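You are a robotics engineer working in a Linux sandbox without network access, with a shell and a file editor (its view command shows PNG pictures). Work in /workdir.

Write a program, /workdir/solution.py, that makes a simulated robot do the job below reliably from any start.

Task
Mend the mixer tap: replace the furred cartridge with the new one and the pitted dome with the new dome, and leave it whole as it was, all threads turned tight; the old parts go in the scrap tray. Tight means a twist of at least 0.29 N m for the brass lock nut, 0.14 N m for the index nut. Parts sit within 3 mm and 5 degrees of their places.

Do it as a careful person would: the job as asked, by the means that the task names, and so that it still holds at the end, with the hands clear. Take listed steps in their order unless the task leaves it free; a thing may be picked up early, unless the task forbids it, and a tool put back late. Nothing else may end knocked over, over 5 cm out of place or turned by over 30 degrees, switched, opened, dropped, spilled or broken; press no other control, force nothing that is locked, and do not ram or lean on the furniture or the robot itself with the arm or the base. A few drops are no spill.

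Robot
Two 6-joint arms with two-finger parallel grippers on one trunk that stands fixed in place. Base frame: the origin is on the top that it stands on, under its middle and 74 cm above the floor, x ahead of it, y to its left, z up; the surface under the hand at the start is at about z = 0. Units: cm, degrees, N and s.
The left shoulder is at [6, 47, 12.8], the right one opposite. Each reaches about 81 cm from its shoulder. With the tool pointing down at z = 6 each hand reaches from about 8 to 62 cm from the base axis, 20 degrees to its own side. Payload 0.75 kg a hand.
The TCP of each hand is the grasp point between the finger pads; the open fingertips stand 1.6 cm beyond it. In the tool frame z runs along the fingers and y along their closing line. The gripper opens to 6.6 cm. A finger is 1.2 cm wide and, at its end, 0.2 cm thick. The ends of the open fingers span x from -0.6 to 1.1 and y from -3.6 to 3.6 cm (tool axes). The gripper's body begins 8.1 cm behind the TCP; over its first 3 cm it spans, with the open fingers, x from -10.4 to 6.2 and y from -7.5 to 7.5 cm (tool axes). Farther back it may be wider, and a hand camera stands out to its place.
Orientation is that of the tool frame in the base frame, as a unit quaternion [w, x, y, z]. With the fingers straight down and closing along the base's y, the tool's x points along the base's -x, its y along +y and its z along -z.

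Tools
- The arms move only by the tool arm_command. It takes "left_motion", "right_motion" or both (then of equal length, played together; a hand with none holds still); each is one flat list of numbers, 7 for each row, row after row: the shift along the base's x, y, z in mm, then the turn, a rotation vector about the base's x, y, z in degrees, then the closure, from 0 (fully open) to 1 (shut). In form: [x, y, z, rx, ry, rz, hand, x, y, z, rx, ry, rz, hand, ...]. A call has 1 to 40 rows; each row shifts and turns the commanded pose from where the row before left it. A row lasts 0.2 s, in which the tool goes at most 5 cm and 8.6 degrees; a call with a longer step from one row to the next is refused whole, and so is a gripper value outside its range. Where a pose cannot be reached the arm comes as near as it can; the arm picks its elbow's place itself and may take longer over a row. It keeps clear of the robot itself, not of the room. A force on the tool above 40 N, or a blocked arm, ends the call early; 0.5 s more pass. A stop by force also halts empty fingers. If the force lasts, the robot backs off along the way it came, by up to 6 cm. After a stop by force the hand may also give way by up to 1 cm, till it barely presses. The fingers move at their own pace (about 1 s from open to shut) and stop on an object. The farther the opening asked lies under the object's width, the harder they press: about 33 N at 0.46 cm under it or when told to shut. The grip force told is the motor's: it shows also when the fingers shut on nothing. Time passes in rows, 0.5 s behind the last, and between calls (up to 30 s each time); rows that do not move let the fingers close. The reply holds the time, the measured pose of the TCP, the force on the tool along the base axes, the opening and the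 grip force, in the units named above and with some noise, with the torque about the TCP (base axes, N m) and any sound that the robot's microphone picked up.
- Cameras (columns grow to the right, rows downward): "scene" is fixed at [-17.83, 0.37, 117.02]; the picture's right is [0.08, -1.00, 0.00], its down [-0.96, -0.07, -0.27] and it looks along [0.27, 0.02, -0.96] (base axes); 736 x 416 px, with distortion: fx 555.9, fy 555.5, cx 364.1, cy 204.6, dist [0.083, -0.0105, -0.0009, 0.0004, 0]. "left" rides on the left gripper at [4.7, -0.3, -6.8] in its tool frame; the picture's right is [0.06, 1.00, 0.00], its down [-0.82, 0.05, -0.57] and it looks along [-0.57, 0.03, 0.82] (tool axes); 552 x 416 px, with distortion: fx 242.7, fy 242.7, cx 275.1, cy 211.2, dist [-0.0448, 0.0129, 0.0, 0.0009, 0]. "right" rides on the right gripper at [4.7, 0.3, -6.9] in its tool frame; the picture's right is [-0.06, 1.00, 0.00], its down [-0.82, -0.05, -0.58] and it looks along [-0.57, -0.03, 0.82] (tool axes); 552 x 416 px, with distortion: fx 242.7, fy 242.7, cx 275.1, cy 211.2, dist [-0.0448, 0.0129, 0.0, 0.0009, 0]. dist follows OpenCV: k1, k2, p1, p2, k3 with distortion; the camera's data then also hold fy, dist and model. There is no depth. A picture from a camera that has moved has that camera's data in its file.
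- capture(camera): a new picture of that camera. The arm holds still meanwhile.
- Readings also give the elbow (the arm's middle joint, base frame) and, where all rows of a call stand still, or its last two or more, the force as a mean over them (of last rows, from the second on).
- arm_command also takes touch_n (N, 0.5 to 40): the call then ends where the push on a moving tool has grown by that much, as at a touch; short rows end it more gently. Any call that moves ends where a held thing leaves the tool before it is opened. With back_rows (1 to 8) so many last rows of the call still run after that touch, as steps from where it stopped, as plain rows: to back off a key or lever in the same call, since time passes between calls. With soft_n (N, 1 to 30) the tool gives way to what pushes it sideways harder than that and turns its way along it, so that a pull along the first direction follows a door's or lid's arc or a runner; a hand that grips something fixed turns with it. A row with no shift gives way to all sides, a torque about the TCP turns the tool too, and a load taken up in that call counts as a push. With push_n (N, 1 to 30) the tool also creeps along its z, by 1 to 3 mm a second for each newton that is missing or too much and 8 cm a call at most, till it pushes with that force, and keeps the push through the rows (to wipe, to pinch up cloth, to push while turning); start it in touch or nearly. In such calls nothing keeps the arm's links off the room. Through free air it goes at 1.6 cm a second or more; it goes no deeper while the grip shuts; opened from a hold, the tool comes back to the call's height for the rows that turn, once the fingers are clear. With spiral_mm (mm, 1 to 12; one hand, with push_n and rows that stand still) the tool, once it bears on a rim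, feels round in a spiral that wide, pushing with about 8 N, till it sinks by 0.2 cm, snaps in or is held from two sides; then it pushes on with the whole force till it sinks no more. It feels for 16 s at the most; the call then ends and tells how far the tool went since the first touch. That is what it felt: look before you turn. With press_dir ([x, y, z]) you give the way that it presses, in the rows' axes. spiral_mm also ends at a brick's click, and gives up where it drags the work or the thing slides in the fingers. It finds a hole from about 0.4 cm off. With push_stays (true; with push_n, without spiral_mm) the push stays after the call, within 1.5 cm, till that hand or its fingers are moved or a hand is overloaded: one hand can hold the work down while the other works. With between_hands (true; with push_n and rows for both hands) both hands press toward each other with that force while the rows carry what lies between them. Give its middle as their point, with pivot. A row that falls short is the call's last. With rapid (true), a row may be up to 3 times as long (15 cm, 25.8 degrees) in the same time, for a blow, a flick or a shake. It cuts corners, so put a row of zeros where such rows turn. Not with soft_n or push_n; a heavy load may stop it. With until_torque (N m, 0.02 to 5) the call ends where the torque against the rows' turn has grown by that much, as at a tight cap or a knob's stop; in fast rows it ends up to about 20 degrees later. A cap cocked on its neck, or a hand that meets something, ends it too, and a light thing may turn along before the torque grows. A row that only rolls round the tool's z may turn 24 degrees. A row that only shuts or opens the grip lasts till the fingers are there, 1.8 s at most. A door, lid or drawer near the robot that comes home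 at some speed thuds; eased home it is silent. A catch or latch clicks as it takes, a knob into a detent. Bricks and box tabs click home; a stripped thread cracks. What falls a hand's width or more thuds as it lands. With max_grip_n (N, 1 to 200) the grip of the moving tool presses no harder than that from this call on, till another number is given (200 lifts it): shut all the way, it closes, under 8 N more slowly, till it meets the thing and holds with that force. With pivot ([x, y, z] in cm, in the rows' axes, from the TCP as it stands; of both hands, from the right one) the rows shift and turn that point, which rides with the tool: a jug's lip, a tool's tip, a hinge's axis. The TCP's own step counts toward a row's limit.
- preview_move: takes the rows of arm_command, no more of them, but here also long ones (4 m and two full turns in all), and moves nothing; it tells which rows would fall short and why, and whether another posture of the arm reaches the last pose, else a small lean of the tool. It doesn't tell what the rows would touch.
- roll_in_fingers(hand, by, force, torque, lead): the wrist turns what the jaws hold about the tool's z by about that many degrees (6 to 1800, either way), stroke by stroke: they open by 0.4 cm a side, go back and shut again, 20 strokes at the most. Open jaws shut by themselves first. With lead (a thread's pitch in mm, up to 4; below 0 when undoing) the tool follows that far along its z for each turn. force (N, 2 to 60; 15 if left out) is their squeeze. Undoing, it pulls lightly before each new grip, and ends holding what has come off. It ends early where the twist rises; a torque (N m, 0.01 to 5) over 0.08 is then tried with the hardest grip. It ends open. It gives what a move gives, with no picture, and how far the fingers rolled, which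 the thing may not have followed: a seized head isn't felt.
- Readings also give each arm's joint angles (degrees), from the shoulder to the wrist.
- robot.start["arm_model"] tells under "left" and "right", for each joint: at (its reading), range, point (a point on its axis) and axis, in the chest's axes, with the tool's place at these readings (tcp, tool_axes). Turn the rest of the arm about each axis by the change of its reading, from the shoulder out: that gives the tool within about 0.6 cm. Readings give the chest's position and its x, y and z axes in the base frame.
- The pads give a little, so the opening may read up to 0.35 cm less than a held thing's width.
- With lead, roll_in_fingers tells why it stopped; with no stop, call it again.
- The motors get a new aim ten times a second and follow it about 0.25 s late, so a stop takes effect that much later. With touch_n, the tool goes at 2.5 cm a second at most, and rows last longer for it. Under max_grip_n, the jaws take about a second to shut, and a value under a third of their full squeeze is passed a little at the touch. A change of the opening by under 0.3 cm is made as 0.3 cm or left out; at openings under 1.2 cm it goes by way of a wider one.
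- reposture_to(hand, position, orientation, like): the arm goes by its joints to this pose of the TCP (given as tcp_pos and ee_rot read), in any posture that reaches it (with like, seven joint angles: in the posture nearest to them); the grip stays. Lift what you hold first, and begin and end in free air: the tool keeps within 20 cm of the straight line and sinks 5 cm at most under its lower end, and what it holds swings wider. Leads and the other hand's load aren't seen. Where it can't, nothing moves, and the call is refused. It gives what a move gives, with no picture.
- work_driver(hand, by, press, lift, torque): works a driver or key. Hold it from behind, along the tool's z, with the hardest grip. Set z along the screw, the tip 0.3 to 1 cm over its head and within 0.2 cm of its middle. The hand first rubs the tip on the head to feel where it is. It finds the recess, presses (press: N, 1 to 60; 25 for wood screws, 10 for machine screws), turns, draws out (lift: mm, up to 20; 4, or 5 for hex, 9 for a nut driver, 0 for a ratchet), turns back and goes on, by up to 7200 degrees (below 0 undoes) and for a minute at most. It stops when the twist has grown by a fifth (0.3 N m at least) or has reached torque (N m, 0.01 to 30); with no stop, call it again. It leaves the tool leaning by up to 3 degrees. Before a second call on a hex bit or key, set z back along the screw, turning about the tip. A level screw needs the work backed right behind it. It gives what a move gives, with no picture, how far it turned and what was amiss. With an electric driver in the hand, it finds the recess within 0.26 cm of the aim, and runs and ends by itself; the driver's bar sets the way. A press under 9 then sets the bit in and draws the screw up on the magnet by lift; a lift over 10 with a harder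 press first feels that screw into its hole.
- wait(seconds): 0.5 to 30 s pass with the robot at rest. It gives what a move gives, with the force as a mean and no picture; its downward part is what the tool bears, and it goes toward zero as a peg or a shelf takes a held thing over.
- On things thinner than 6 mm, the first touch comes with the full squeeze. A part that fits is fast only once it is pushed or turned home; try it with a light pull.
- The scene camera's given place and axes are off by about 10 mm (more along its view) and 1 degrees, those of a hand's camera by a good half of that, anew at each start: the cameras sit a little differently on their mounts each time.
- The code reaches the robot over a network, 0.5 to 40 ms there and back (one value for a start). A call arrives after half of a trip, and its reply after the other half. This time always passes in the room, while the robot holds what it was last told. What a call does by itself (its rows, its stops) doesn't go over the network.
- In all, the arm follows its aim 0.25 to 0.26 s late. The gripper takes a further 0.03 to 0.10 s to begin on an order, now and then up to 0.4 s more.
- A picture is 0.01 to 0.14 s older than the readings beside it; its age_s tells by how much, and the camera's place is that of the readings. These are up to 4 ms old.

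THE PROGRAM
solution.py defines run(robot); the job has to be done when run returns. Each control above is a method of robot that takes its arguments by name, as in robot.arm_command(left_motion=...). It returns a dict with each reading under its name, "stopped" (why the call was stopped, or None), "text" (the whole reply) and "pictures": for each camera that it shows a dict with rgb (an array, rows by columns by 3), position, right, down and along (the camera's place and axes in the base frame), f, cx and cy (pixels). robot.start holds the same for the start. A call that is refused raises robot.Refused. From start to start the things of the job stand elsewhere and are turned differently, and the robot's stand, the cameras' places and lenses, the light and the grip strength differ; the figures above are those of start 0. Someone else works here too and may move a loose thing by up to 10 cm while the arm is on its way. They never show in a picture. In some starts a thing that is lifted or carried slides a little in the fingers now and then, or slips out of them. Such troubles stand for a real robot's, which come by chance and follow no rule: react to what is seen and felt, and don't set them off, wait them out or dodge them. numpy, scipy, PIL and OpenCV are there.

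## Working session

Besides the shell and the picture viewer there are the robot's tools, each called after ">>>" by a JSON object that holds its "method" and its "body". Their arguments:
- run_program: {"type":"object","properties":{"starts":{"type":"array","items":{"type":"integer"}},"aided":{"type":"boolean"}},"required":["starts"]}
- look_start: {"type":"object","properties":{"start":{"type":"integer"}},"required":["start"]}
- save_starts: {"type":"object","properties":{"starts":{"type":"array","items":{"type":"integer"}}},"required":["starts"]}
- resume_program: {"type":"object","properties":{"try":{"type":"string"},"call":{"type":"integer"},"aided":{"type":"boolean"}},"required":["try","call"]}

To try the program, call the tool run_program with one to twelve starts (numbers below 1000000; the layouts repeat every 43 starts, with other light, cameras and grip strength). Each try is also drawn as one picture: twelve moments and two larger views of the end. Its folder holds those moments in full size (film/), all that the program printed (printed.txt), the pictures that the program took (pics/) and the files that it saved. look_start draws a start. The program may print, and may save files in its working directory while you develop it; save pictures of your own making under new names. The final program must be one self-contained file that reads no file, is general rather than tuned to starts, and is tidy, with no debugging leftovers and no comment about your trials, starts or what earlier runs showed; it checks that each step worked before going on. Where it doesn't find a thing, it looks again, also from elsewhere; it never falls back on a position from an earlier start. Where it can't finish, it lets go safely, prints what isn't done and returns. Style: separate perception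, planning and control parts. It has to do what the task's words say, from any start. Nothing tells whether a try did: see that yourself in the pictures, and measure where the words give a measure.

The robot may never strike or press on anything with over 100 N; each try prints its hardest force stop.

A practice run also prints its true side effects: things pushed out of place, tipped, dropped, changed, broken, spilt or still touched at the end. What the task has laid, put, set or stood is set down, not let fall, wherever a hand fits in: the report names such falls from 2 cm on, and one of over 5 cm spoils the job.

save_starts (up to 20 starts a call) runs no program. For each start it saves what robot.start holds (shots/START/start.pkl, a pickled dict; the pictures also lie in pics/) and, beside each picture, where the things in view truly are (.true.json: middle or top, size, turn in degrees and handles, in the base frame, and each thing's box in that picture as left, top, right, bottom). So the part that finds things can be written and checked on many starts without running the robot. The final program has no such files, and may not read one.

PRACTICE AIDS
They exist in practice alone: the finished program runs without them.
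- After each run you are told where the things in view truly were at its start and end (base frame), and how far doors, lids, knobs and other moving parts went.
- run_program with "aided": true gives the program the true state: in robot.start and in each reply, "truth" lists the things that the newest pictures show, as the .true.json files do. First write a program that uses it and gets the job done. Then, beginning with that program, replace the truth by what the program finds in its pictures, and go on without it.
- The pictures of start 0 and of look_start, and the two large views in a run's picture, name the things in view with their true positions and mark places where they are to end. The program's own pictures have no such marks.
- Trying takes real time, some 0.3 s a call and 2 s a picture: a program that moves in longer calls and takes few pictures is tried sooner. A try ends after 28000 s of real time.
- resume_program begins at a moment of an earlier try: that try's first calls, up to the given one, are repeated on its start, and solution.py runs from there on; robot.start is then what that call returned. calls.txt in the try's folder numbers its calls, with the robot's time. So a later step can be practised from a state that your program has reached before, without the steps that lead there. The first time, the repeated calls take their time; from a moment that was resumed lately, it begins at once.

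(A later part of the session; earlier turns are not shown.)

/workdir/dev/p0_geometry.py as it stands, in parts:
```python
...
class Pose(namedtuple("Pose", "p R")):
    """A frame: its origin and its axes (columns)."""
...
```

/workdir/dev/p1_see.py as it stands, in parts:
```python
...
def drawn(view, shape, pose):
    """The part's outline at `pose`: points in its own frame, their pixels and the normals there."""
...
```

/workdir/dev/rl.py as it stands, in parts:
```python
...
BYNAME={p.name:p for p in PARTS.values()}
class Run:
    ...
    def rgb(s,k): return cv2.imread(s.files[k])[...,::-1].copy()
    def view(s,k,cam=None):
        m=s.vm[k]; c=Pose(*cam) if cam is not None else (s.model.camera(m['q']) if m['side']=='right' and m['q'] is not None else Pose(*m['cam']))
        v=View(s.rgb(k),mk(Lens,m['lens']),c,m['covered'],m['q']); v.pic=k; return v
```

```bash
cd /workdir/dev && awk '/> remove furred/,0' ../runs/035_start20/log.txt | cut -c1-220 | head -40; echo; grep -B14 -A14 "TROUBLE" ../runs/035_start24/log.txt | cut -c1-220 | head -150
```

```text
 398 > remove furred cartridge .
 398  > detach furred cartridge
 398   > grip_on_tap furred cartridge 61.82
 405    see_on_tap furred cartridge 3.50 -> [28.85 -4.42 10.65]/120 s0.67 TRUE [29.  -5.  10.6] tilt 0 err [-0.   -0.05  0.05]
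 414    slide [28.86 -4.37 16.1 ]/y62/t0 4.00 -> -0.12 p [28.83 -4.42 15.98] F [-0.3  0.2  2.6]
 415    close 30.00 -> 3.33
 429   TEXT arm_command ['stopped in row 2 (right hand): the held thing left the tool; the commanded pose is now the measured one']
 429   !! TROUBLE in slide the part left the fingers p [28.9  -4.26 21.12] w 0.0
 429  > free_hand
 434  > detach furred cartridge
 434   > grip_on_tap furred cartridge 61.82
 448    see_on_tap furred cartridge 3.50 -> None s0.00
 448  > pick furred cartridge
 448   > locate furred cartridge
 452       find 46 furred cartridge [[31.53  0.36 -0.01]/0 s0.20, [29.77 -5.57 -0.02]/0 s0.04, [36.83 -8.73 -0.01]/0 s0.00]
 455       find 47 furred cartridge [[ 20.1  -18.03  -0.08]/-0 s0.59, [21.26 -0.6   0.01]/0 s0.22, [38.13 -8.71  0.  ]/0 s0.09]
 458       find 48 furred cartridge [[ 20.13 -18.04  -0.11]/0 s0.62, [35.97 -8.88 -0.  ]/-0 s0.31, [28.3  -4.89  0.04]/0 s0.15]
 463       find 49 furred cartridge [[30.78  0.34  0.01]/0 s0.13, [29.68 18.33  0.  ]/0 s0.11, [29.68 18.23  0.01]/-0 s0.10]
 467       find 50 furred cartridge [[37.17 13.8   0.01]/-0 s0.29, [36.   12.18 -0.02]/-0 s0.21, [31.57 -2.55 -0.02]/0 s0.19]
 471       find 51 furred cartridge []
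 476       find 52 furred cartridge [[31.16 -0.66  0.01]/-0 s0.17, [44.46 10.42 -0.  ]/0 s0.17, [43.72  9.77  0.  ]/0 s0.17]
 479       find 53 furred cartridge [[ 20.12 -17.89  -0.07]/-0 s0.53, [43.51  5.72 -0.01]/0 s0.26, [31.05 -1.67 -0.01]/0 s0.18]
 482       find 54 furred cartridge [[ 20.18 -17.93  -0.06]/0 s0.28, [33.75  7.68 -0.01]/0 s0.25, [31.55 -2.83  0.01]/-0 s0.24]
 485       find 55 furred cartridge [[ 20.27 -17.89  -0.06]/0 s0.40, [39.12 13.91 -0.01]/0 s0.23, [33.6  -0.74  0.  ]/0 s0.10]
 488       find 56 furred cartridge [[ 20.13 -18.06  -0.04]/0 s0.53, [ 30.6  -48.23  -0.  ]/0 s0.26, [ 29.21 -45.23  -0.01]/-0 s0.00]
 491       find 57 furred cartridge [[ 20.23 -18.04  -0.06]/-0 s0.49, [27.13 -0.86 -0.  ]/-0 s0.16, [ 30.1  -46.72   0.  ]/0 s0.07]
 494       find 58 furred cartridge [[ 31.97 -48.63  -0.  ]/-0 s0.32, [ 31.34 -47.57  -0.03]/-0 s0.18, [ 30.54 -48.89  -0.  ]/-0 s0.08]
 498       find 59 furred cartridge [[30.18 -2.95  0.01]/0 s0.13, [37.5  -2.84  0.  ]/0 s0.00, [36.72 -7.56 -0.01]/-0 s0.00]
 501       find 60 furred cartridge [[29.3  -5.24 -0.02]/0 s0.15, [37.51 -7.77  0.02]/-0 s0.05, [34.27 -0.55 -0.01]/0 s0.04]
 504       find 61 furred cartridge [[45.13 17.48 -0.03]/-0 s0.25, [45.24 17.67 -0.04]/0 s0.24, [33.63 -1.82 -0.01]/0 s0.20]
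 507       find 62 furred cartridge [[21.81 11.46 -0.02]/-0 s0.27, [27.57 -3.82  0.02]/-0 s0.12, [29.65 -2.76  0.01]/0 s0.06]
 510       find 63 furred cartridge []
 514       find 64 furred cartridge [[31.56 13.19  0.01]/-0 s0.24, [30.37 -3.32  0.01]/-0 s0.15, [31.74 11.55  0.02]/0 s0.15]
 517       find 65 furred cartridge [[ 20.06 -18.    -0.12]/0 s0.51, [ 7.46 17.94 -0.03]/-0 s0.29, [10.36 15.21  0.04]/-0 s0.24]
 520       find 66 furred cartridge []
 523       find 67 furred cartridge [[ 20.26 -17.95  -0.08]/0 s0.60, [33.67 -4.12  0.  ]/0 s0.12, [36.15 -5.5   0.  ]/0 s0.09]
 526       find 68 furred cartridge [[ 20.25 -18.09  -0.12]/0 s0.42, [ 25.7  -40.68  -0.02]/0 s0.07, [ 31.79 -10.06  -0.  ]/0 s0.00]
 529       find 69 furred cartridge [[ 29.92 -38.56  -0.01]/-0 s0.16, [ 33.01 -38.83   0.01]/0 s0.05, [37.75 -3.73 -0.02]/-0 s0.03]
 530       find 70 furred cartridge [[31.26 -6.76  0.01]/-0 s0.31, [26.91 -5.25  0.01]/-0 s0.14, [34.5  -0.18 -0.  ]/-0 s0.05]
 530    !! TROUBLE in locate the furred cartridge is not to be seen p [ 35.98 -12.77  24.08] w 5.12

 363   inspect -> None lock nut hold [0.06 0.01 2.53] pitch 1.0 s0.69 TRUE [19.1 -4.8 21.6] tilt 0 err [ 0.03 -0.05 -0.05]
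 363  > park
 368   > set_down [ 31. -43.   0.] .
 372    inspect -> None lock nut hold [0.04 0.01 2.55] pitch 0.9 s0.70 TRUE [ 30.8 -43.1   3.5] tilt 1 err [ 0.05 -0.   -0.05]
 382    slide [ 31.   -43.01   1.55]/y15/t1 3.00 -> 0.84 p [ 31.05 -42.9    2.38] F [-1.6  1.6 12.5]
 387       find 41 lock nut [[ 30.99 -42.91  -0.06]/-179 s0.63]
 387    measure lock nut [ 31.05 -42.89   0.  ]/-179 2.00 -> [ 30.99 -42.91  -0.06]/-179 TRUE [ 31.  -42.8   0. ] tilt 0 err [-0.01 -0.03 -0.06]
 387 > remove furred cartridge .
 387  > detach furred cartridge
 387   > grip_on_tap furred cartridge 72.80
 394    see_on_tap furred cartridge 3.50 -> [19.   -5.1  10.55]/121 s0.64 TRUE [19.  -5.  10.6] tilt 0 err [ 0.01 -0.02 -0.05]
 401    slide [18.99 -5.08 16.1 ]/y73/t0 4.00 -> 0.00 p [18.97 -5.11 16.1 ] F [0.5 2.7 1.5]
 402    close 30.00 -> 3.37
 412   TEXT arm_command ['stopped in row 1 (right hand): the held thing left the tool; the commanded pose is now the measured one']
 412   !! TROUBLE in slide the part left the fingers p [19.02 -4.91 18.91] w 2.28
 412  > free_hand
 417  > detach furred cartridge
 417   > grip_on_tap furred cartridge 72.80
 422    see_on_tap furred cartridge 3.50 -> [19.01 -5.1  11.8 ]/121 s0.66 TRUE [19.  -5.  11.9] tilt 0 err [ 0.01 -0.02 -0.1 ]
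 432    slide [18.99 -5.08 17.3 ]/y73/t0 4.00 -> -0.06 p [19.03 -5.15 17.24] F [ 0.1 -0.5  0.2]
 435    close 30.00 -> 3.37
 445   slide [18.97 -5.08 20.74]/y73/t0 30.00 -> -0.03 p [18.91 -5.17 20.77] F [-2.9 -7.5 -3.4]
 448   inspect -> None furred cartridge hold [ 0.01 -0.01  5.22] pitch -0.7 s0.71 TRUE [18.9 -5.  15.8] tilt 0 err [ 0.01 -0.04  0.  ]
 448  > scrap
 448   > locate_tray
 456   > set_down [ 28.61 -24.12   0.4 ] .
 460    inspect -> None furred cartridge hold [0.02 0.   5.18] pitch -0.9 s0.76 TRUE [ 28.6 -23.9   4. ] tilt 1 err [-0.07 -0.07  0.04]
 471    slide [ 28.67 -24.06   4.58]/y45/t1 3.00 -> 1.04 p [ 28.74 -24.01   5.62] F [ 0.2 -1.5  6.4]
 476       find 48 furred cartridge [[ 28.74 -24.04   0.38]/93 s0.78]
--
 807   inspect -> None lever hold [-0.06 -0.01  1.92] pitch 0.4 s0.51 TRUE [ 48.16 -31.08   3.7 ] tilt 0 err [-0.05  0.03 -0.15]
 807  > mount lever
 807   > lower_onto_tap . [20.60, 17.70, 10.00]
 813    inspect -> None lever hold [0.12 0.26 2.64] pitch 0.5 s0.29 TRUE [18.93 -4.89 20.5 ] tilt 6 err [-0.11 -0.37  0.39]
 820    slide [19.16 -4.86 22.44]/y-238/t0 6.00 -> 0.01 p [19.17 -4.83 22.45] F [2.2 8.6 3.2]
 828    slide [19.16 -4.86 19.44]/y-238/t0 10.00 -> 1.47 p [19.04 -4.98 20.91] F [-0.7 -1.8 13.5]
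 835    slide [19.16 -4.86 23.74]/y-238/t0 25.00 -> 0.01 p [19.17 -4.73 23.73] F [-4.1 -7.  -6.1]
 837    inspect -> None lever hold [-1.02  0.16  3.08] pitch 0.1 s0.29 TRUE [19.08 -4.53 20.7 ] tilt 6 err [-0.59  0.71 -0.04]
 845    settle failed [-0.09 -0.22  0.01]
 850    slide [19.68 -5.89 22.87]/y-238/t0 6.00 -> -0.04 p [19.65 -5.85 22.83] F [2.7 9.8 2. ]
 866    slide [19.68 -5.89 19.87]/y-238/t0 10.00 -> 0.78 p [20.61 -6.54 20.65] F [  0.2 -10.7  16.8]
 868   TEXT arm_command ['heard: thud']
 868   > sits lever
 883    see_on_tap lever 1.76 -> None s0.14
 883    !! TROUBLE in sits the lever is not to be seen on the tap p [19.06 -5.06 23.53] w 6.02
 883  > free_hand
 886  > detach lever
 886   > grip_on_tap lever 120.95
 901    see_on_tap lever 3.50 -> None s0.13
 901  > pick lever
 901   > locate lever
 905       find 75 lever [[ 33.03 -17.01  -0.08]/144 s0.56, [14.92  5.49 -0.01]/-63 s0.38, [25.46 -0.67  0.  ]/95 s0.29]
 905   plan_pick right lever [ 33.03 -17.01  -0.08]/144 -> [ 33.03 -17.01   1.92]/y-61/t20 room 1.1
 905   > grip lever [ 33.03 -17.01  -0.08]/144 [ 33.03 -17.01   1.92]/y-61/t20
 910       find 76 lever [[ 32.6  -17.12  -0.07]/142 s0.15, [ 30.5  -14.56  -0.26]/171 s0.01]
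 910    measure lever [ 33.03 -17.01  -0.08]/144 3.00 -> None
 910    !! TROUBLE in grip the lever is not where it was p [ 33.12 -17.09   5.39] w 6.0
 910  > free_hand
 913  > pick lever
 913   > locate lever
 916       find 77 lever [[ 32.79 -17.12  -0.03]/144 s0.52, [45.71 -5.31 -0.  ]/172 s0.14, [44.31 -4.93  0.01]/171 s0.13]
 916   plan_pick right lever [ 32.79 -17.12  -0.03]/144 -> [ 32.79 -17.12   1.97]/y-61/t20 room 1.0
 916   plan_pick left lever [ 32.79 -17.12  -0.03]/144 -> None
 916   > grip lever [ 32.79 -17.12  -0.03]/144 [ 32.79 -17.12   1.97]/y-61/t20
 921       find 78 lever [[ 32.79 -17.     0.02]/143 s0.42, [ 30.45 -14.38  -0.19]/173 s0.02]
 921    measure lever [ 32.79 -17.12  -0.03]/144 3.00 -> [ 32.79 -17.     0.02]/143 TRUE [ 32.96 -17.08   0.  ] tilt 0 err [-0.16  0.16  0.02]
 928    slide [ 32.79 -17.     2.02]/y-61/t20 4.00 -> 0.05 p [ 32.78 -16.95   2.07] F [-0.1  0.4  2.1]
 929    close 30.00 -> 4.32
 932   inspect -> None lever hold [ 0.59 -0.    2.07] pitch 19.7 s0.75 TRUE [ 32.86 -17.28   4.  ] tilt 0 err [-0.06  0.13 -0.1 ]
 932  > mount lever
 932   > lower_onto_tap . [20.60, 17.70, 10.00]
--
 956    see_on_tap lever 1.57 -> [19.   -5.1  17.38]/119 s0.64 TRUE [19.02 -5.09 17.4 ] tilt 0 err [-0.02  0.07 -0.02]
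 956   > push_home lever [2.40, 1.80]
 974    TEXT arm_command ['heard: snap']
 974    slide [18.99 -5.08 20.7 ]/y73/t0 28.00 -> 0.62 p [19.02 -5.14 21.32] F [-0.1 -3.8 18.4]
 976   > sits lever
 980    see_on_tap lever 1.50 -> [19.   -5.09 17.19]/121 s0.70 TRUE [19.02 -5.09 17.3 ] tilt 0 err [-0.02  0.08 -0.11]
 980 > install index nut
 980  > pick index nut
 980   > locate index nut
 985       find 83 index nut [[  7.1  -18.8   -0.02]/0 s0.49, [ -1.48 -27.61  -0.  ]/-0 s0.00, [  1.9  -28.25  -0.  ]/0 s0.00]
 985   plan_pick right index nut [  7.1  -18.8   -0.02]/0 -> [  7.1  -18.8    1.98]/y90/t0 room 4.2
 985   > grip index nut [  7.1  -18.8   -0.02]/0 [  7.1  -18.8    1.98]/y90/t0
 990       find 84 index nut []
 990    measure index nut [  7.1  -18.8   -0.02]/0 3.00 -> None
 990    !! TROUBLE in grip the index nut is not where it was p [  6.93 -18.7    5.46] w 4.01
 990  > free_hand
 993  > pick index nut
 993   > locate index nut
 996       find 85 index nut [[  6.84 -10.84   0.01]/-0 s0.65, [ -1.96 -28.35  -0.  ]/-0 s0.00, [  0.87 -27.35   0.01]/-0 s0.00]
 996   plan_pick right index nut [  6.84 -10.84   0.01]/-0 -> [  6.84 -10.84   2.01]/y-195/t0 room 2.8
 996   > grip index nut [  6.84 -10.84   0.01]/-0 [  6.84 -10.84   2.01]/y-195/t0
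1001       find 86 index nut [[  6.81 -10.83  -0.03]/-0 s0.65]
1001    measure index nut [  6.84 -10.84   0.01]/-0 3.00 -> [  6.81 -10.83  -0.03]/-0 TRUE [  6.9 -10.7   0. ] tilt 0 err [-0.08 -0.04 -0.03]
1006    slide [  6.81 -10.83   1.97]/y-195/t0 4.00 -> -0.01 p [  6.91 -10.82   1.96] F [0.3 0.3 2.7]
1015    close 30.00 -> 2.24
1018   inspect -> None index nut hold [-0.   -0.    1.81] pitch -0.4 s0.74 TRUE [  6.9 -10.7   3.9] tilt 0 err [-0.02 -0.1  -0.03]
1018  > mount index nut
1018   > lower_onto_tap . [20.60, 20.50, 2.00]
1023    inspect -> None index nut hold [0.03 0.01 1.76] pitch -0.1 s0.68 TRUE [19.  -5.  22.2] tilt 0 err [0.01 0.01 0.04]
```

```bash
cd /workdir/dev && for s in 22 24 18 25 21; do echo == $s; awk '/> screw_on index/,/> check_scrap/' ../runs/035_start$s/log.txt | grep -E "_tighten|see_on" | tail -3| cut -c1-260; done; ls ../runs/035_start20 ../runs/035_start20/pics | head -80
```

```text
== 22
1029    _tighten [0.08, 4.50, 0.14] [0.10, 0.10, 0.10] 10.00 -> [235.00, None] z 22.01 [0.09 0.09 0.09 0.11 0.1  0.08 0.12 0.12 0.09 0.07 0.11 0.08 0.07 0.07 0.05 0.13 0.08 0.07 0.05 0.08 0.1  0.07]
1059    _tighten [0.08, 4.50, 0.14] [0.10, 0.10, 0.10] 10.00 -> [42.00, 0.27] z 21.88 [0.1  0.17 0.31 0.36 0.34 0.31 0.4 ]
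1066    see_on_tap index nut 1.50 -> [24.01  0.05 19.68]/120 s0.73 TRUE [24.   0.  19.7] tilt 0 err [ 0.03 -0.   -0.02]
== 24
1160    _tighten [0.08, 4.50, 0.14] [0.10, 0.10, 0.10] 10.00 -> [235.00, None] z 21.85 [0.11 0.12 0.09 0.06 0.11 0.1  0.07 0.05 0.08 0.08 0.07 0.08 0.08 0.12 0.08 0.1  0.07 0.09 0.12 0.12 0.04 0.09]
1180    _tighten [0.08, 4.50, 0.14] [0.10, 0.10, 0.10] 10.00 -> [29.00, 0.24] z 21.91 [0.15 0.18 0.28 0.25 0.3 ]
1187    see_on_tap index nut 1.50 -> [19.   -5.07 19.68]/121 s0.67 TRUE [19.  -5.  19.7] tilt 0 err [ 0.    0.02 -0.02]
== 18
 983    _tighten [0.08, 4.50, 0.14] [0.10, 0.10, 0.10] 10.00 -> [235.00, None] z 21.64 [0.08 0.06 0.06 0.09 0.09 0.08 0.09 0.08 0.09 0.08 0.1  0.07 0.07 0.08 0.13 0.08 0.07 0.1  0.06 0.07 0.08 0.06]
1006    _tighten [0.08, 4.50, 0.14] [0.10, 0.10, 0.10] 10.00 -> [32.00, 0.22] z 21.78 [0.12 0.24 0.26 0.3  0.28 0.32]
1013    see_on_tap index nut 1.50 -> [24.05 -4.86 19.75]/119 s0.76 TRUE [24.  -5.  19.7] tilt 0 err [ 0.03 -0.01  0.05]
== 25
1017    _tighten [0.08, 4.50, 0.14] [0.10, 0.10, 0.10] 10.00 -> [235.00, None] z 21.73 [0.1  0.09 0.13 0.1  0.1  0.08 0.09 0.07 0.1  0.07 0.08 0.1  0.1  0.09 0.09 0.05 0.11 0.06 0.11 0.09 0.13 0.06]
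1038    _tighten [0.08, 4.50, 0.14] [0.10, 0.10, 0.10] 10.00 -> [39.00, 0.35] z 21.80 [0.14 0.16 0.32 0.33 0.32 0.46]
1045    see_on_tap index nut 1.50 -> [28.89 -5.22 19.69]/119 s0.70 TRUE [29.  -5.  19.7] tilt 0 err [-0.   -0.01 -0.01]
== 21
1057    _tighten [0.08, 4.50, 0.14] [0.10, 0.10, 0.10] 10.00 -> [235.00, None] z 21.62 [0.14 0.08 0.13 0.13 0.11 0.13 0.12 0.1  0.1  0.06 0.11 0.08 0.08 0.13 0.12 0.12 0.08 0.1  0.09 0.11 0.11 0.07]
1081    _tighten [0.08, 4.50, 0.14] [0.10, 0.10, 0.10] 10.00 -> [35.00, 0.25] z 21.64 [0.12 0.2  0.21 0.28 0.28 0.31 0.37]
1088    see_on_tap index nut 1.50 -> [24.01 -4.85 19.72]/119 s0.77 TRUE [24.  -5.  19.7] tilt 0 err [0.04 0.01 0.02]
../runs/035_start20:
calls.txt
film
film.png
log.txt
map.png
meta.pkl
pics
printed.txt
solution.py
steps.txt

../runs/035_start20/pics:
000_left.json
000_left.png
000_right.json
000_right.png
000_scene.json
000_scene.png
005_right.json
005_right.png
009_right.json
009_right.png
012_right.json
012_right.png
016_right.json
016_right.png
019_right.json
019_right.png
023_right.json
023_right.png
026_right.json
026_right.png
030_right.json
030_right.png
033_right.json
033_right.png
037_right.json
037_right.png
042_right.json
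042_right.png
047_right.json
047_right.png
050_right.json
050_right.png
054_right.json
054_right.png
059_right.json
059_right.png
063_right.json
063_right.png
066_right.json
066_right.png
070_right.json
070_right.png
073_right.json
073_right.png
078_right.json
078_right.png
084_right.json
084_right.png
207_right.json
207_right.png
212_right.json
212_right.png
216_right.json
216_right.png
231_right.json
231_right.png
239_right.json
239_right.png
257_right.json
257_right.png
263_right.json
263_right.png
267_right.json
267_right.png
282_right.json
282_right.png
290_right.json
```

```bash
cd /workdir/dev && cat rl.py; sed -n '/^41[4-9] /p;/^42[0-9] /p' ../runs/035_start20/steps.txt | cut -d' ' -f1,4- | cut -c1-130; sed -n '/^40[2-9] /p;/^41[0-3] /p' ../runs/035_start24/steps.txt | cut -d' ' -f1,4- | cut -c1-130; python3 - <<'EOF'
import cv2,numpy as np,glob
def g(r,n): return cv2.imread(f'../runs/{r}/pics/{n:03d}_right.png')
a=sorted(glob.glob('../runs/035_start20/pics/4[34]*_right.png')); print(a)
ims=[cv2.imread(x) for x in a[:3]]+[g('035_start24',n) for n in (807,813,837)]
cv2.imwrite('view/b.png',np.vstack([np.hstack(ims[:3]),np.hstack(ims[3:])]))
EOF
```

```text
from see import *
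exec(open('/workdir/dev/p2_plan.py').read())
BYNAME={p.name:p for p in PARTS.values()}
class Run:
    def __init__(s,tag):
        s.dir=sorted(glob.glob(f'/workdir/runs/{tag}*'))[-1]; d=pickle.load(open(s.dir+'/meta.pkl','rb')); s.__dict__.update(d)
        fs=[f for f in glob.glob(s.dir+'/pics/*.png') if not f.split('/')[-1].startswith('000')]
        s.files=[None]+sorted(fs,key=lambda f:int(f.split('/')[-1].split('_')[0]))
        s.vm={m['pic']:m for m in s.meta if m['kind']=='view'}
        s.model=ArmModel(s.start,'right'); s.model.errors=s.errors
    def rgb(s,k): return cv2.imread(s.files[k])[...,::-1].copy()
    def view(s,k,cam=None):
        m=s.vm[k]; c=Pose(*cam) if cam is not None else (s.model.camera(m['q']) if m['side']=='right' and m['q'] is not None else Pose(*m['cam']))
        v=View(s.rgb(k),mk(Lens,m['lens']),c,m['covered'],m['q']); v.pic=k; return v
414 [28.83 -4.42 15.98] j6 -0 F [-0.3  0.2  2.6] tw 0.04 w 5.05 lag [ 0.05 -0.22 -0.43  0.03  0.24 -0.06]
415 [28.8  -4.44 15.87] j6 -0 F [-2.9 -6.8  0. ] tw 0.00 w 3.33 lag [ 0.05 -0.37 -0.41 -0.01  0.09 -0.16]
416 [28.8  -4.44 15.87] j6 -0 F [ -5.2  -8.7 -12.5] tw -0.07 w 3.33 lag [-0.09 -1.12 -2.04  0.06  0.74 -0.01]
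417 [28.78 -4.51 15.94] j6 -0 F [ -1.   -1.  -12.8] tw -0.01 w 3.33 lag [-0.1  -2.16 -2.05  0.06  0.4  -0.01]
418 [28.78 -4.5  15.94] j6 -0 F [ -3.7  -5.8 -17.5] tw -0.00 w 3.33 lag [-0.03 -2.41 -2.25  0.03  0.52 -0.01]
419 [28.77 -4.49 16.05] j6 -0 F [ -4.8  -7.  -18.8] tw -0.01 w 3.33 lag [-0.05 -2.69 -2.16  0.02  0.28 -0.01]
420 [28.78 -4.5  16.22] j6 -0 F [  0.    1.4 -13.8] tw -0.02 w 3.33 lag [-0.04 -2.85 -2.16 -0.06  0.19 -0.01]
421 [28.77 -4.5  16.29] j6 -0 F [ -3.   -3.9 -18.7] tw 0.02 w 3.33 lag [ 0.07 -3.02 -2.38 -0.13  0.31 -0.01]
422 [28.78 -4.48 16.81] j6 -0 F [ -3.5  -7.2 -19.1] tw 0.02 w 3.33 lag [ 0.05 -3.24 -1.61 -0.13 -0.52 -0.01]
423 [28.79 -4.47 17.11] j6 -0 F [ -3.5  -6.5 -18.5] tw 0.00 w 3.33 lag [ 0.06 -3.17 -1.88 -0.13 -0.14 -0.01]
424 [28.78 -4.47 17.37] j6 -0 F [ -2.8  -6.  -18.8] tw -0.03 w 3.33 lag [ 0.06 -3.15 -2.07 -0.13  0.02 -0.  ]
425 [28.81 -4.47 17.8 ] j6 -0 F [ -3.8  -6.1 -18.8] tw -0.04 w 3.33 lag [ 0.06 -3.23 -1.76 -0.12 -0.3  -0.  ]
426 [28.79 -4.47 17.95] j6 -0 F [ -1.6  -2.3 -19.1] tw -0.03 w 3.33 lag [ 0.11 -3.15 -2.3  -0.12  0.23  0.  ]
427 [28.78 -4.46 18.44] j6 -0 F [ -2.1  -3.6 -17.4] tw -0.06 w 3.33 lag [ 0.05 -3.33 -1.68 -0.13 -0.43  0.01]
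428 [28.77 -4.49 18.7 ] j6 -0 F [ -0.9  -2.5 -18.2] tw -0.07 w 3.33 lag [ 0.03 -3.11 -2.25 -0.13  0.11  0.01]
429 [28.9  -4.26 21.12] j6 -0 F [ 0.7  0.  -2.4] tw 0.00 w 0.00 lag [-0.   -1.78 -0.42 -0.   -0.22  0.01]
402 [18.95 -5.14 16.04] j6 -2 F [-0.4  0.5  2.2] tw -0.04 w 3.37 lag [-0.31 -0.63 -0.45  0.22  0.05 -0.13]
403 [18.92 -5.2  16.13] j6 -2 F [-0.5 -0.4 -9.8] tw -0.04 w 3.37 lag [-0.06 -1.81 -1.3   0.05  0.12 -0.03]
404 [18.94 -5.2  16.22] j6 -2 F [ -1.1  -2.3 -12.2] tw -0.03 w 3.37 lag [-0.06 -2.12 -1.33  0.06  0.02 -0.03]
405 [18.94 -5.2  16.23] j6 -2 F [ -0.2  -0.1 -13.1] tw -0.00 w 3.37 lag [-0.01 -2.31 -1.58  0.07  0.19 -0.03]
406 [18.93 -5.23 16.34] j6 -2 F [  0.5   0.3 -11.3] tw 0.00 w 3.37 lag [-0.01 -2.5  -1.59  0.06 -0.05 -0.03]
407 [18.96 -5.21 16.5 ] j6 -2 F [ 1.3  1.5 -9.7] tw 0.00 w 3.37 lag [ 0.02 -2.72 -1.51  0.07 -0.2  -0.03]
408 [18.96 -5.21 16.51] j6 -2 F [  0.6   0.4 -11.8] tw 0.05 w 3.37 lag [ 0.08 -2.87 -1.85  0.09  0.09 -0.03]
409 [18.98 -5.12 16.95] j6 -2 F [ 1.9  5.1 -9.2] tw 0.05 w 3.37 lag [ 0.07 -2.87 -1.51  0.08 -0.16 -0.03]
410 [18.97 -5.11 17.06] j6 -2 F [  1.3   2.9 -12.8] tw 0.01 w 3.37 lag [ 0.04 -2.88 -2.    0.07  0.44 -0.03]
411 [19.03 -4.89 18.89] j6 -2 F [-0.1  0.5 -2.3] tw 0.02 w 3.49 lag [-0.01 -1.79 -0.66  0.06 -0.17 -0.03]
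412 [19.02 -4.91 18.91] j6 -2 F [1.4 2.6 1.9] tw -0.07 w 2.28 lag [-0.03  0.56 -3.    0.06  3.1  -0.05]
413 [19.03 -4.91 18.91] j6 -2 F [ 1.   0.7 -5.7] tw 0.05 w 2.28 lag [-0.04 -1.08 -0.6   0.06 -0.08 -0.03]
['../runs/035_start20/pics/441_right.png', '../runs/035_start20/pics/448_right.png'][ WARN:0@0.021] global loadsave.cpp:275 findDecoder imread_('../runs/035_start24/pics/807_right.png'): can't open/read file: check file path/integrity
[ WARN:0@0.022] global loadsave.cpp:275 findDecoder imread_('../runs/035_start24/pics/813_right.png'): can't open/read file: check file path/integrity
[ WARN:0@0.022] global loadsave.cpp:275 findDecoder imread_('../runs/035_start24/pics/837_right.png'): can't open/read file: check file path/integrity
Traceback (most recent call last):
  File "<stdin>", line 5, in <module>
ValueError: all the input arrays must have same number of dimensions, but the array at index 0 has 3 dimension(s) and the array at index 2 has 1 dimension(s)
```

View /workdir/dev/view/b.png

```text
The path /workdir/dev/view/b.png does not exist. Please provide a valid path.
```

```bash
cd /workdir/dev && mkdir -p view && cat > pv.py <<'EOF'
import cv2,numpy as np,glob,sys
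def near(r,n):
    fs=[f for f in glob.glob(f'/workdir/runs/{r}/pics/*.png') if not f.split('/')[-1].startswith('000')]
    return min(fs,key=lambda f:abs(int(f.split('/')[-1].split('_')[0])-n))
ims=[]
for a in sys.argv[1:]:
    r,ns=a.split(':')
    for n in ns.split(','):
        f=near(r,int(n)); im=cv2.resize(cv2.imread(f),(552,416)); cv2.putText(im,r[-7:]+' '+f.split('/')[-1],(5,15),0,0.5,(0,255,255),1); ims.append(im)
while len(ims)%3: ims.append(ims[0]*0)
cv2.imwrite('/workdir/dev/view/b.png',np.vstack([np.hstack(ims[i:i+3]) for i in range(0,len(ims),3)]))
EOF
python3 pv.py 035_start20:441,445,448 035_start24:807,813,837; grep -B3 -A12 "left the fingers" ../runs/035_start15/log.txt ../runs/033_start*/log.txt | grep -E "TROUBLE|measure|see_on" | cut -c1-230
```

```text
../runs/035_start15/log.txt- 597   TEXT arm_command ['stopped in row 8 (right hand): the held thing left the tool; the commanded pose is now the measured one']
../runs/035_start15/log.txt: 597   !! TROUBLE in pick the part left the fingers p [ 36.87 -22.08   6.5 ] w 0.0
../runs/035_start15/log.txt- 610    measure lock nut [ 36.89 -21.99   0.04]/0 3.00 -> [ 36.82 -22.13  -0.01]/0 TRUE [ 36.6 -22.5   0. ] tilt 0 err [ 0.27  0.07 -0.01]
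../runs/033_start1/log.txt- 171    TEXT arm_command ['stopped in row 2 (right hand): the held thing left the tool; the commanded pose is now the measured one']
../runs/033_start1/log.txt: 171    !! TROUBLE in slide the part left the fingers p [24.35 -0.29 25.15] w 0.0
../runs/033_start1/log.txt- 179    see_on_tap index nut 3.00 -> [24.28 -0.17 19.93]/120 s0.73 TRUE [24.  0. 20.] tilt 0 err [-0.    0.02 -0.07]
../runs/033_start27/log.txt- 772   TEXT arm_command ['stopped in row 7 (right hand): the held thing left the tool; the commanded pose is now the measured one']
../runs/033_start27/log.txt: 772   !! TROUBLE in pick the part left the fingers p [ 40.05 -27.05   4.83] w 0.0
../runs/033_start27/log.txt- 785    measure lever [ 39.97 -27.19  -0.05]/32 3.00 0.80 -> [ 39.79 -27.17  -0.05]/32 TRUE [ 39.67 -27.13   0.  ] tilt 0 err [ 0.05  0.05 -0.05]
../runs/033_start4/log.txt- 135    TEXT arm_command ['stopped in row 2 (right hand): the held thing left the tool; the commanded pose is now the measured one']
../runs/033_start4/log.txt: 135    !! TROUBLE in slide the part left the fingers p [28.79 -5.25 25.39] w 0.0
../runs/033_start4/log.txt- 143    see_on_tap index nut 3.00 -> [28.9  -5.17 19.85]/120 s0.76 TRUE [29.  -5.  19.8] tilt 0 err [-0.    0.03  0.05]
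```

View /workdir/dev/view/b.png

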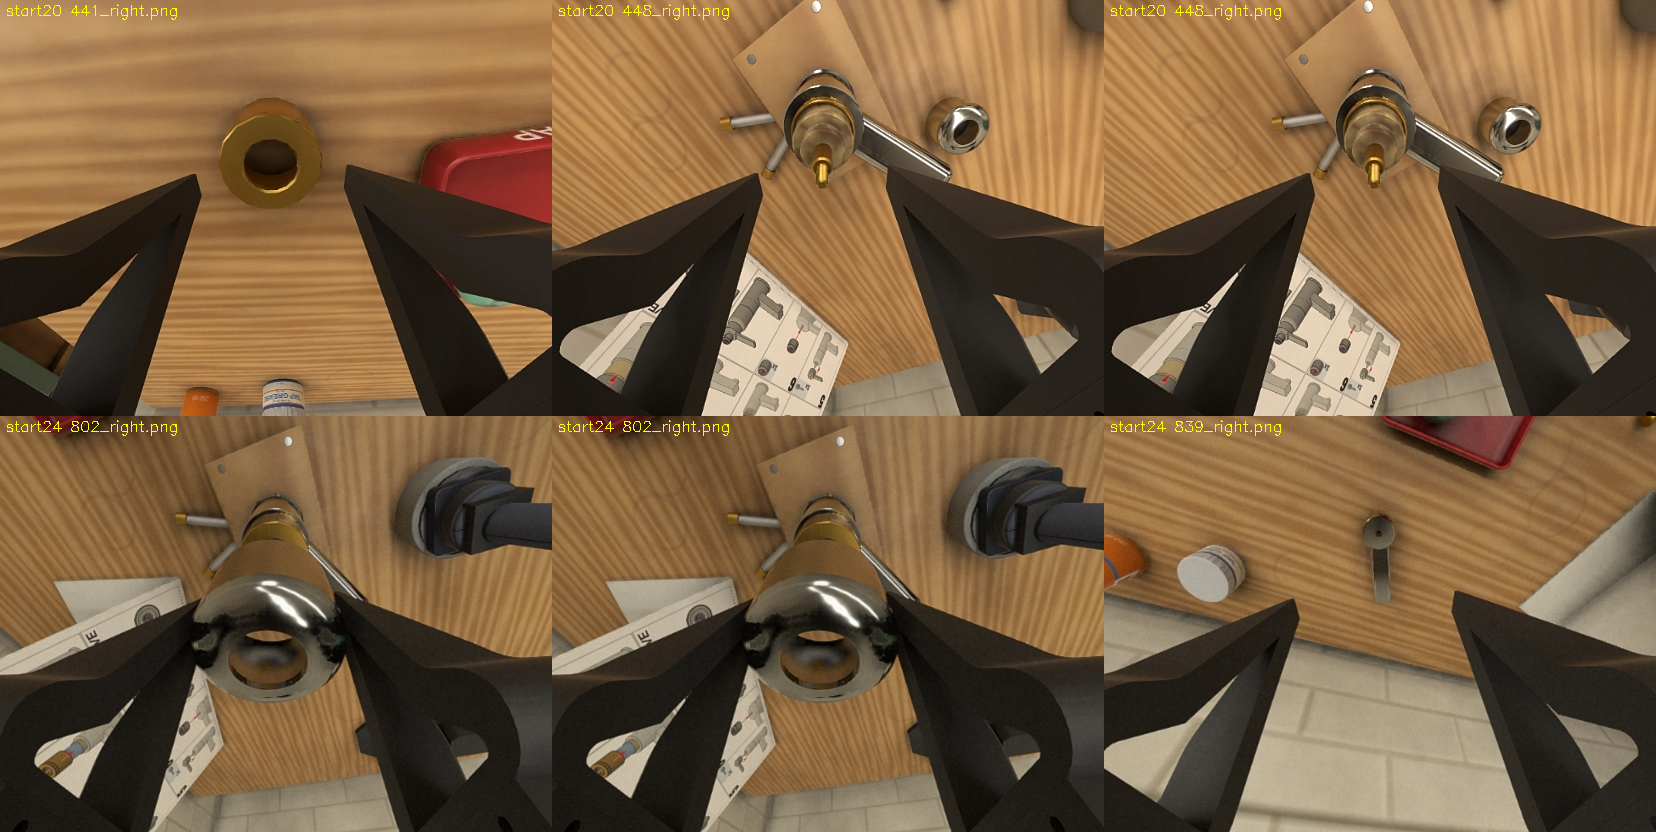

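```bash
cd /workdir/dev && cat see.py | tail -30; cat > pv.py <<'EOF'
# pv.py run:pic,pic ... : pictures with the fitted outlines
from rl import *
import sys
ims=[]
for a in sys.argv[1:]:
    r,ns=a.split(':'); R=Run(r)
    for n in map(int,ns.split(',')):
        im=R.rgb(n)
        if n in R.vm:
          for m in R.meta:
            if m['pic']==n and m['kind']!='view' and m['res'] and m['shape'] in BYNAME:
                v=R.view(n,m['cam']); p=Pose(*m['res'][0][0]); sh=BYNAME[m['shape']].shape
                for x in drawn(v,sh,p)[1]:
                    if 0<=x[0]<im.shape[1]-1 and 0<=x[1]<im.shape[0]-1: im[int(round(x[1])),int(round(x[0]))]=(0,255,0)
                cv2.putText(im,'%s %s %.2f'%(m['kind'],m['shape'],m['res'][0][1]),(5,32),0,0.5,(255,255,0),1)
        im=cv2.resize(im[...,::-1].copy(),(552,416)); cv2.putText(im,r+' %d'%n,(5,15),0,0.5,(0,255,255),1); ims.append(im)
while len(ims)%3: ims.append(ims[0]*0)
cv2.imwrite('/workdir/dev/view/b.png',np.vstack([np.hstack(ims[i:i+3]) for i in range(0,len(ims),3)]))
EOF
python3 pv.py 035_start20:43,44,45 035_start24:66,67,68
```

```text
from lib import *
exec(open('/workdir/dev/p1_see.py').read())
NAMES=dict(index='index nut',lever='tap lever',nut='lock nut',dome='new dome',olddome='pitted dome',cart='new cartridge',oldcart='furred cartridge')
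def view_of(p,m): return View(p['rgb'],m.lens,p['cam'],finger_shadows(m.lens,m.mount(),p['w']))
def overlay(v,shape,pose,size=420,col=(0,255,255)):
    _,px,n=drawn(v,shape,pose); lo,hi=px.min(0),px.max(0); c=(lo+hi)/2; s=size/((hi-lo).max()*1.25+6)
    M=np.array([[s,0,size/2-s*c[0]],[0,s,size/2-s*c[1]]]); im=cv2.warpAffine(np.clip(v.rgb*(.6+.4/255*v.open[...,None])*1.15,0,255).astype(np.uint8),M,(size,size),flags=cv2.INTER_CUBIC)
    for q in px@M[:,:2].T+M[:,2]: cv2.circle(im,(int(q[0]*8),int(q[1]*8)),9,col,-1,cv2.LINE_AA,3)
    return im
def true_pose(p,X,key):
    for t in p['truth'] or []:
        if NAMES[key] in t['name']:
            s=np.array([6,-47,0.]); a=heading(X['tap']-s)-heading(np.array([19,-5,0])-s); c=np.array([*t['centre'][:2],t['foot_top_z'][0]],float); yaw=t['yaw']+270
            if key=='lever': c-=level(yaw)*3.45
            return Pose(turn(UP*a)@(c-s)+s,turn(UP*(yaw+a)))
PARTS=dict(index=INDEX_NUT,lever=LEVER,nut=LOCK_NUT,dome=NEW_DOME,olddome=OLD_DOME,cart=NEW_CARTRIDGE,oldcart=OLD_CARTRIDGE)
SHAPES={k:p.shape for k,p in PARTS.items()}
```

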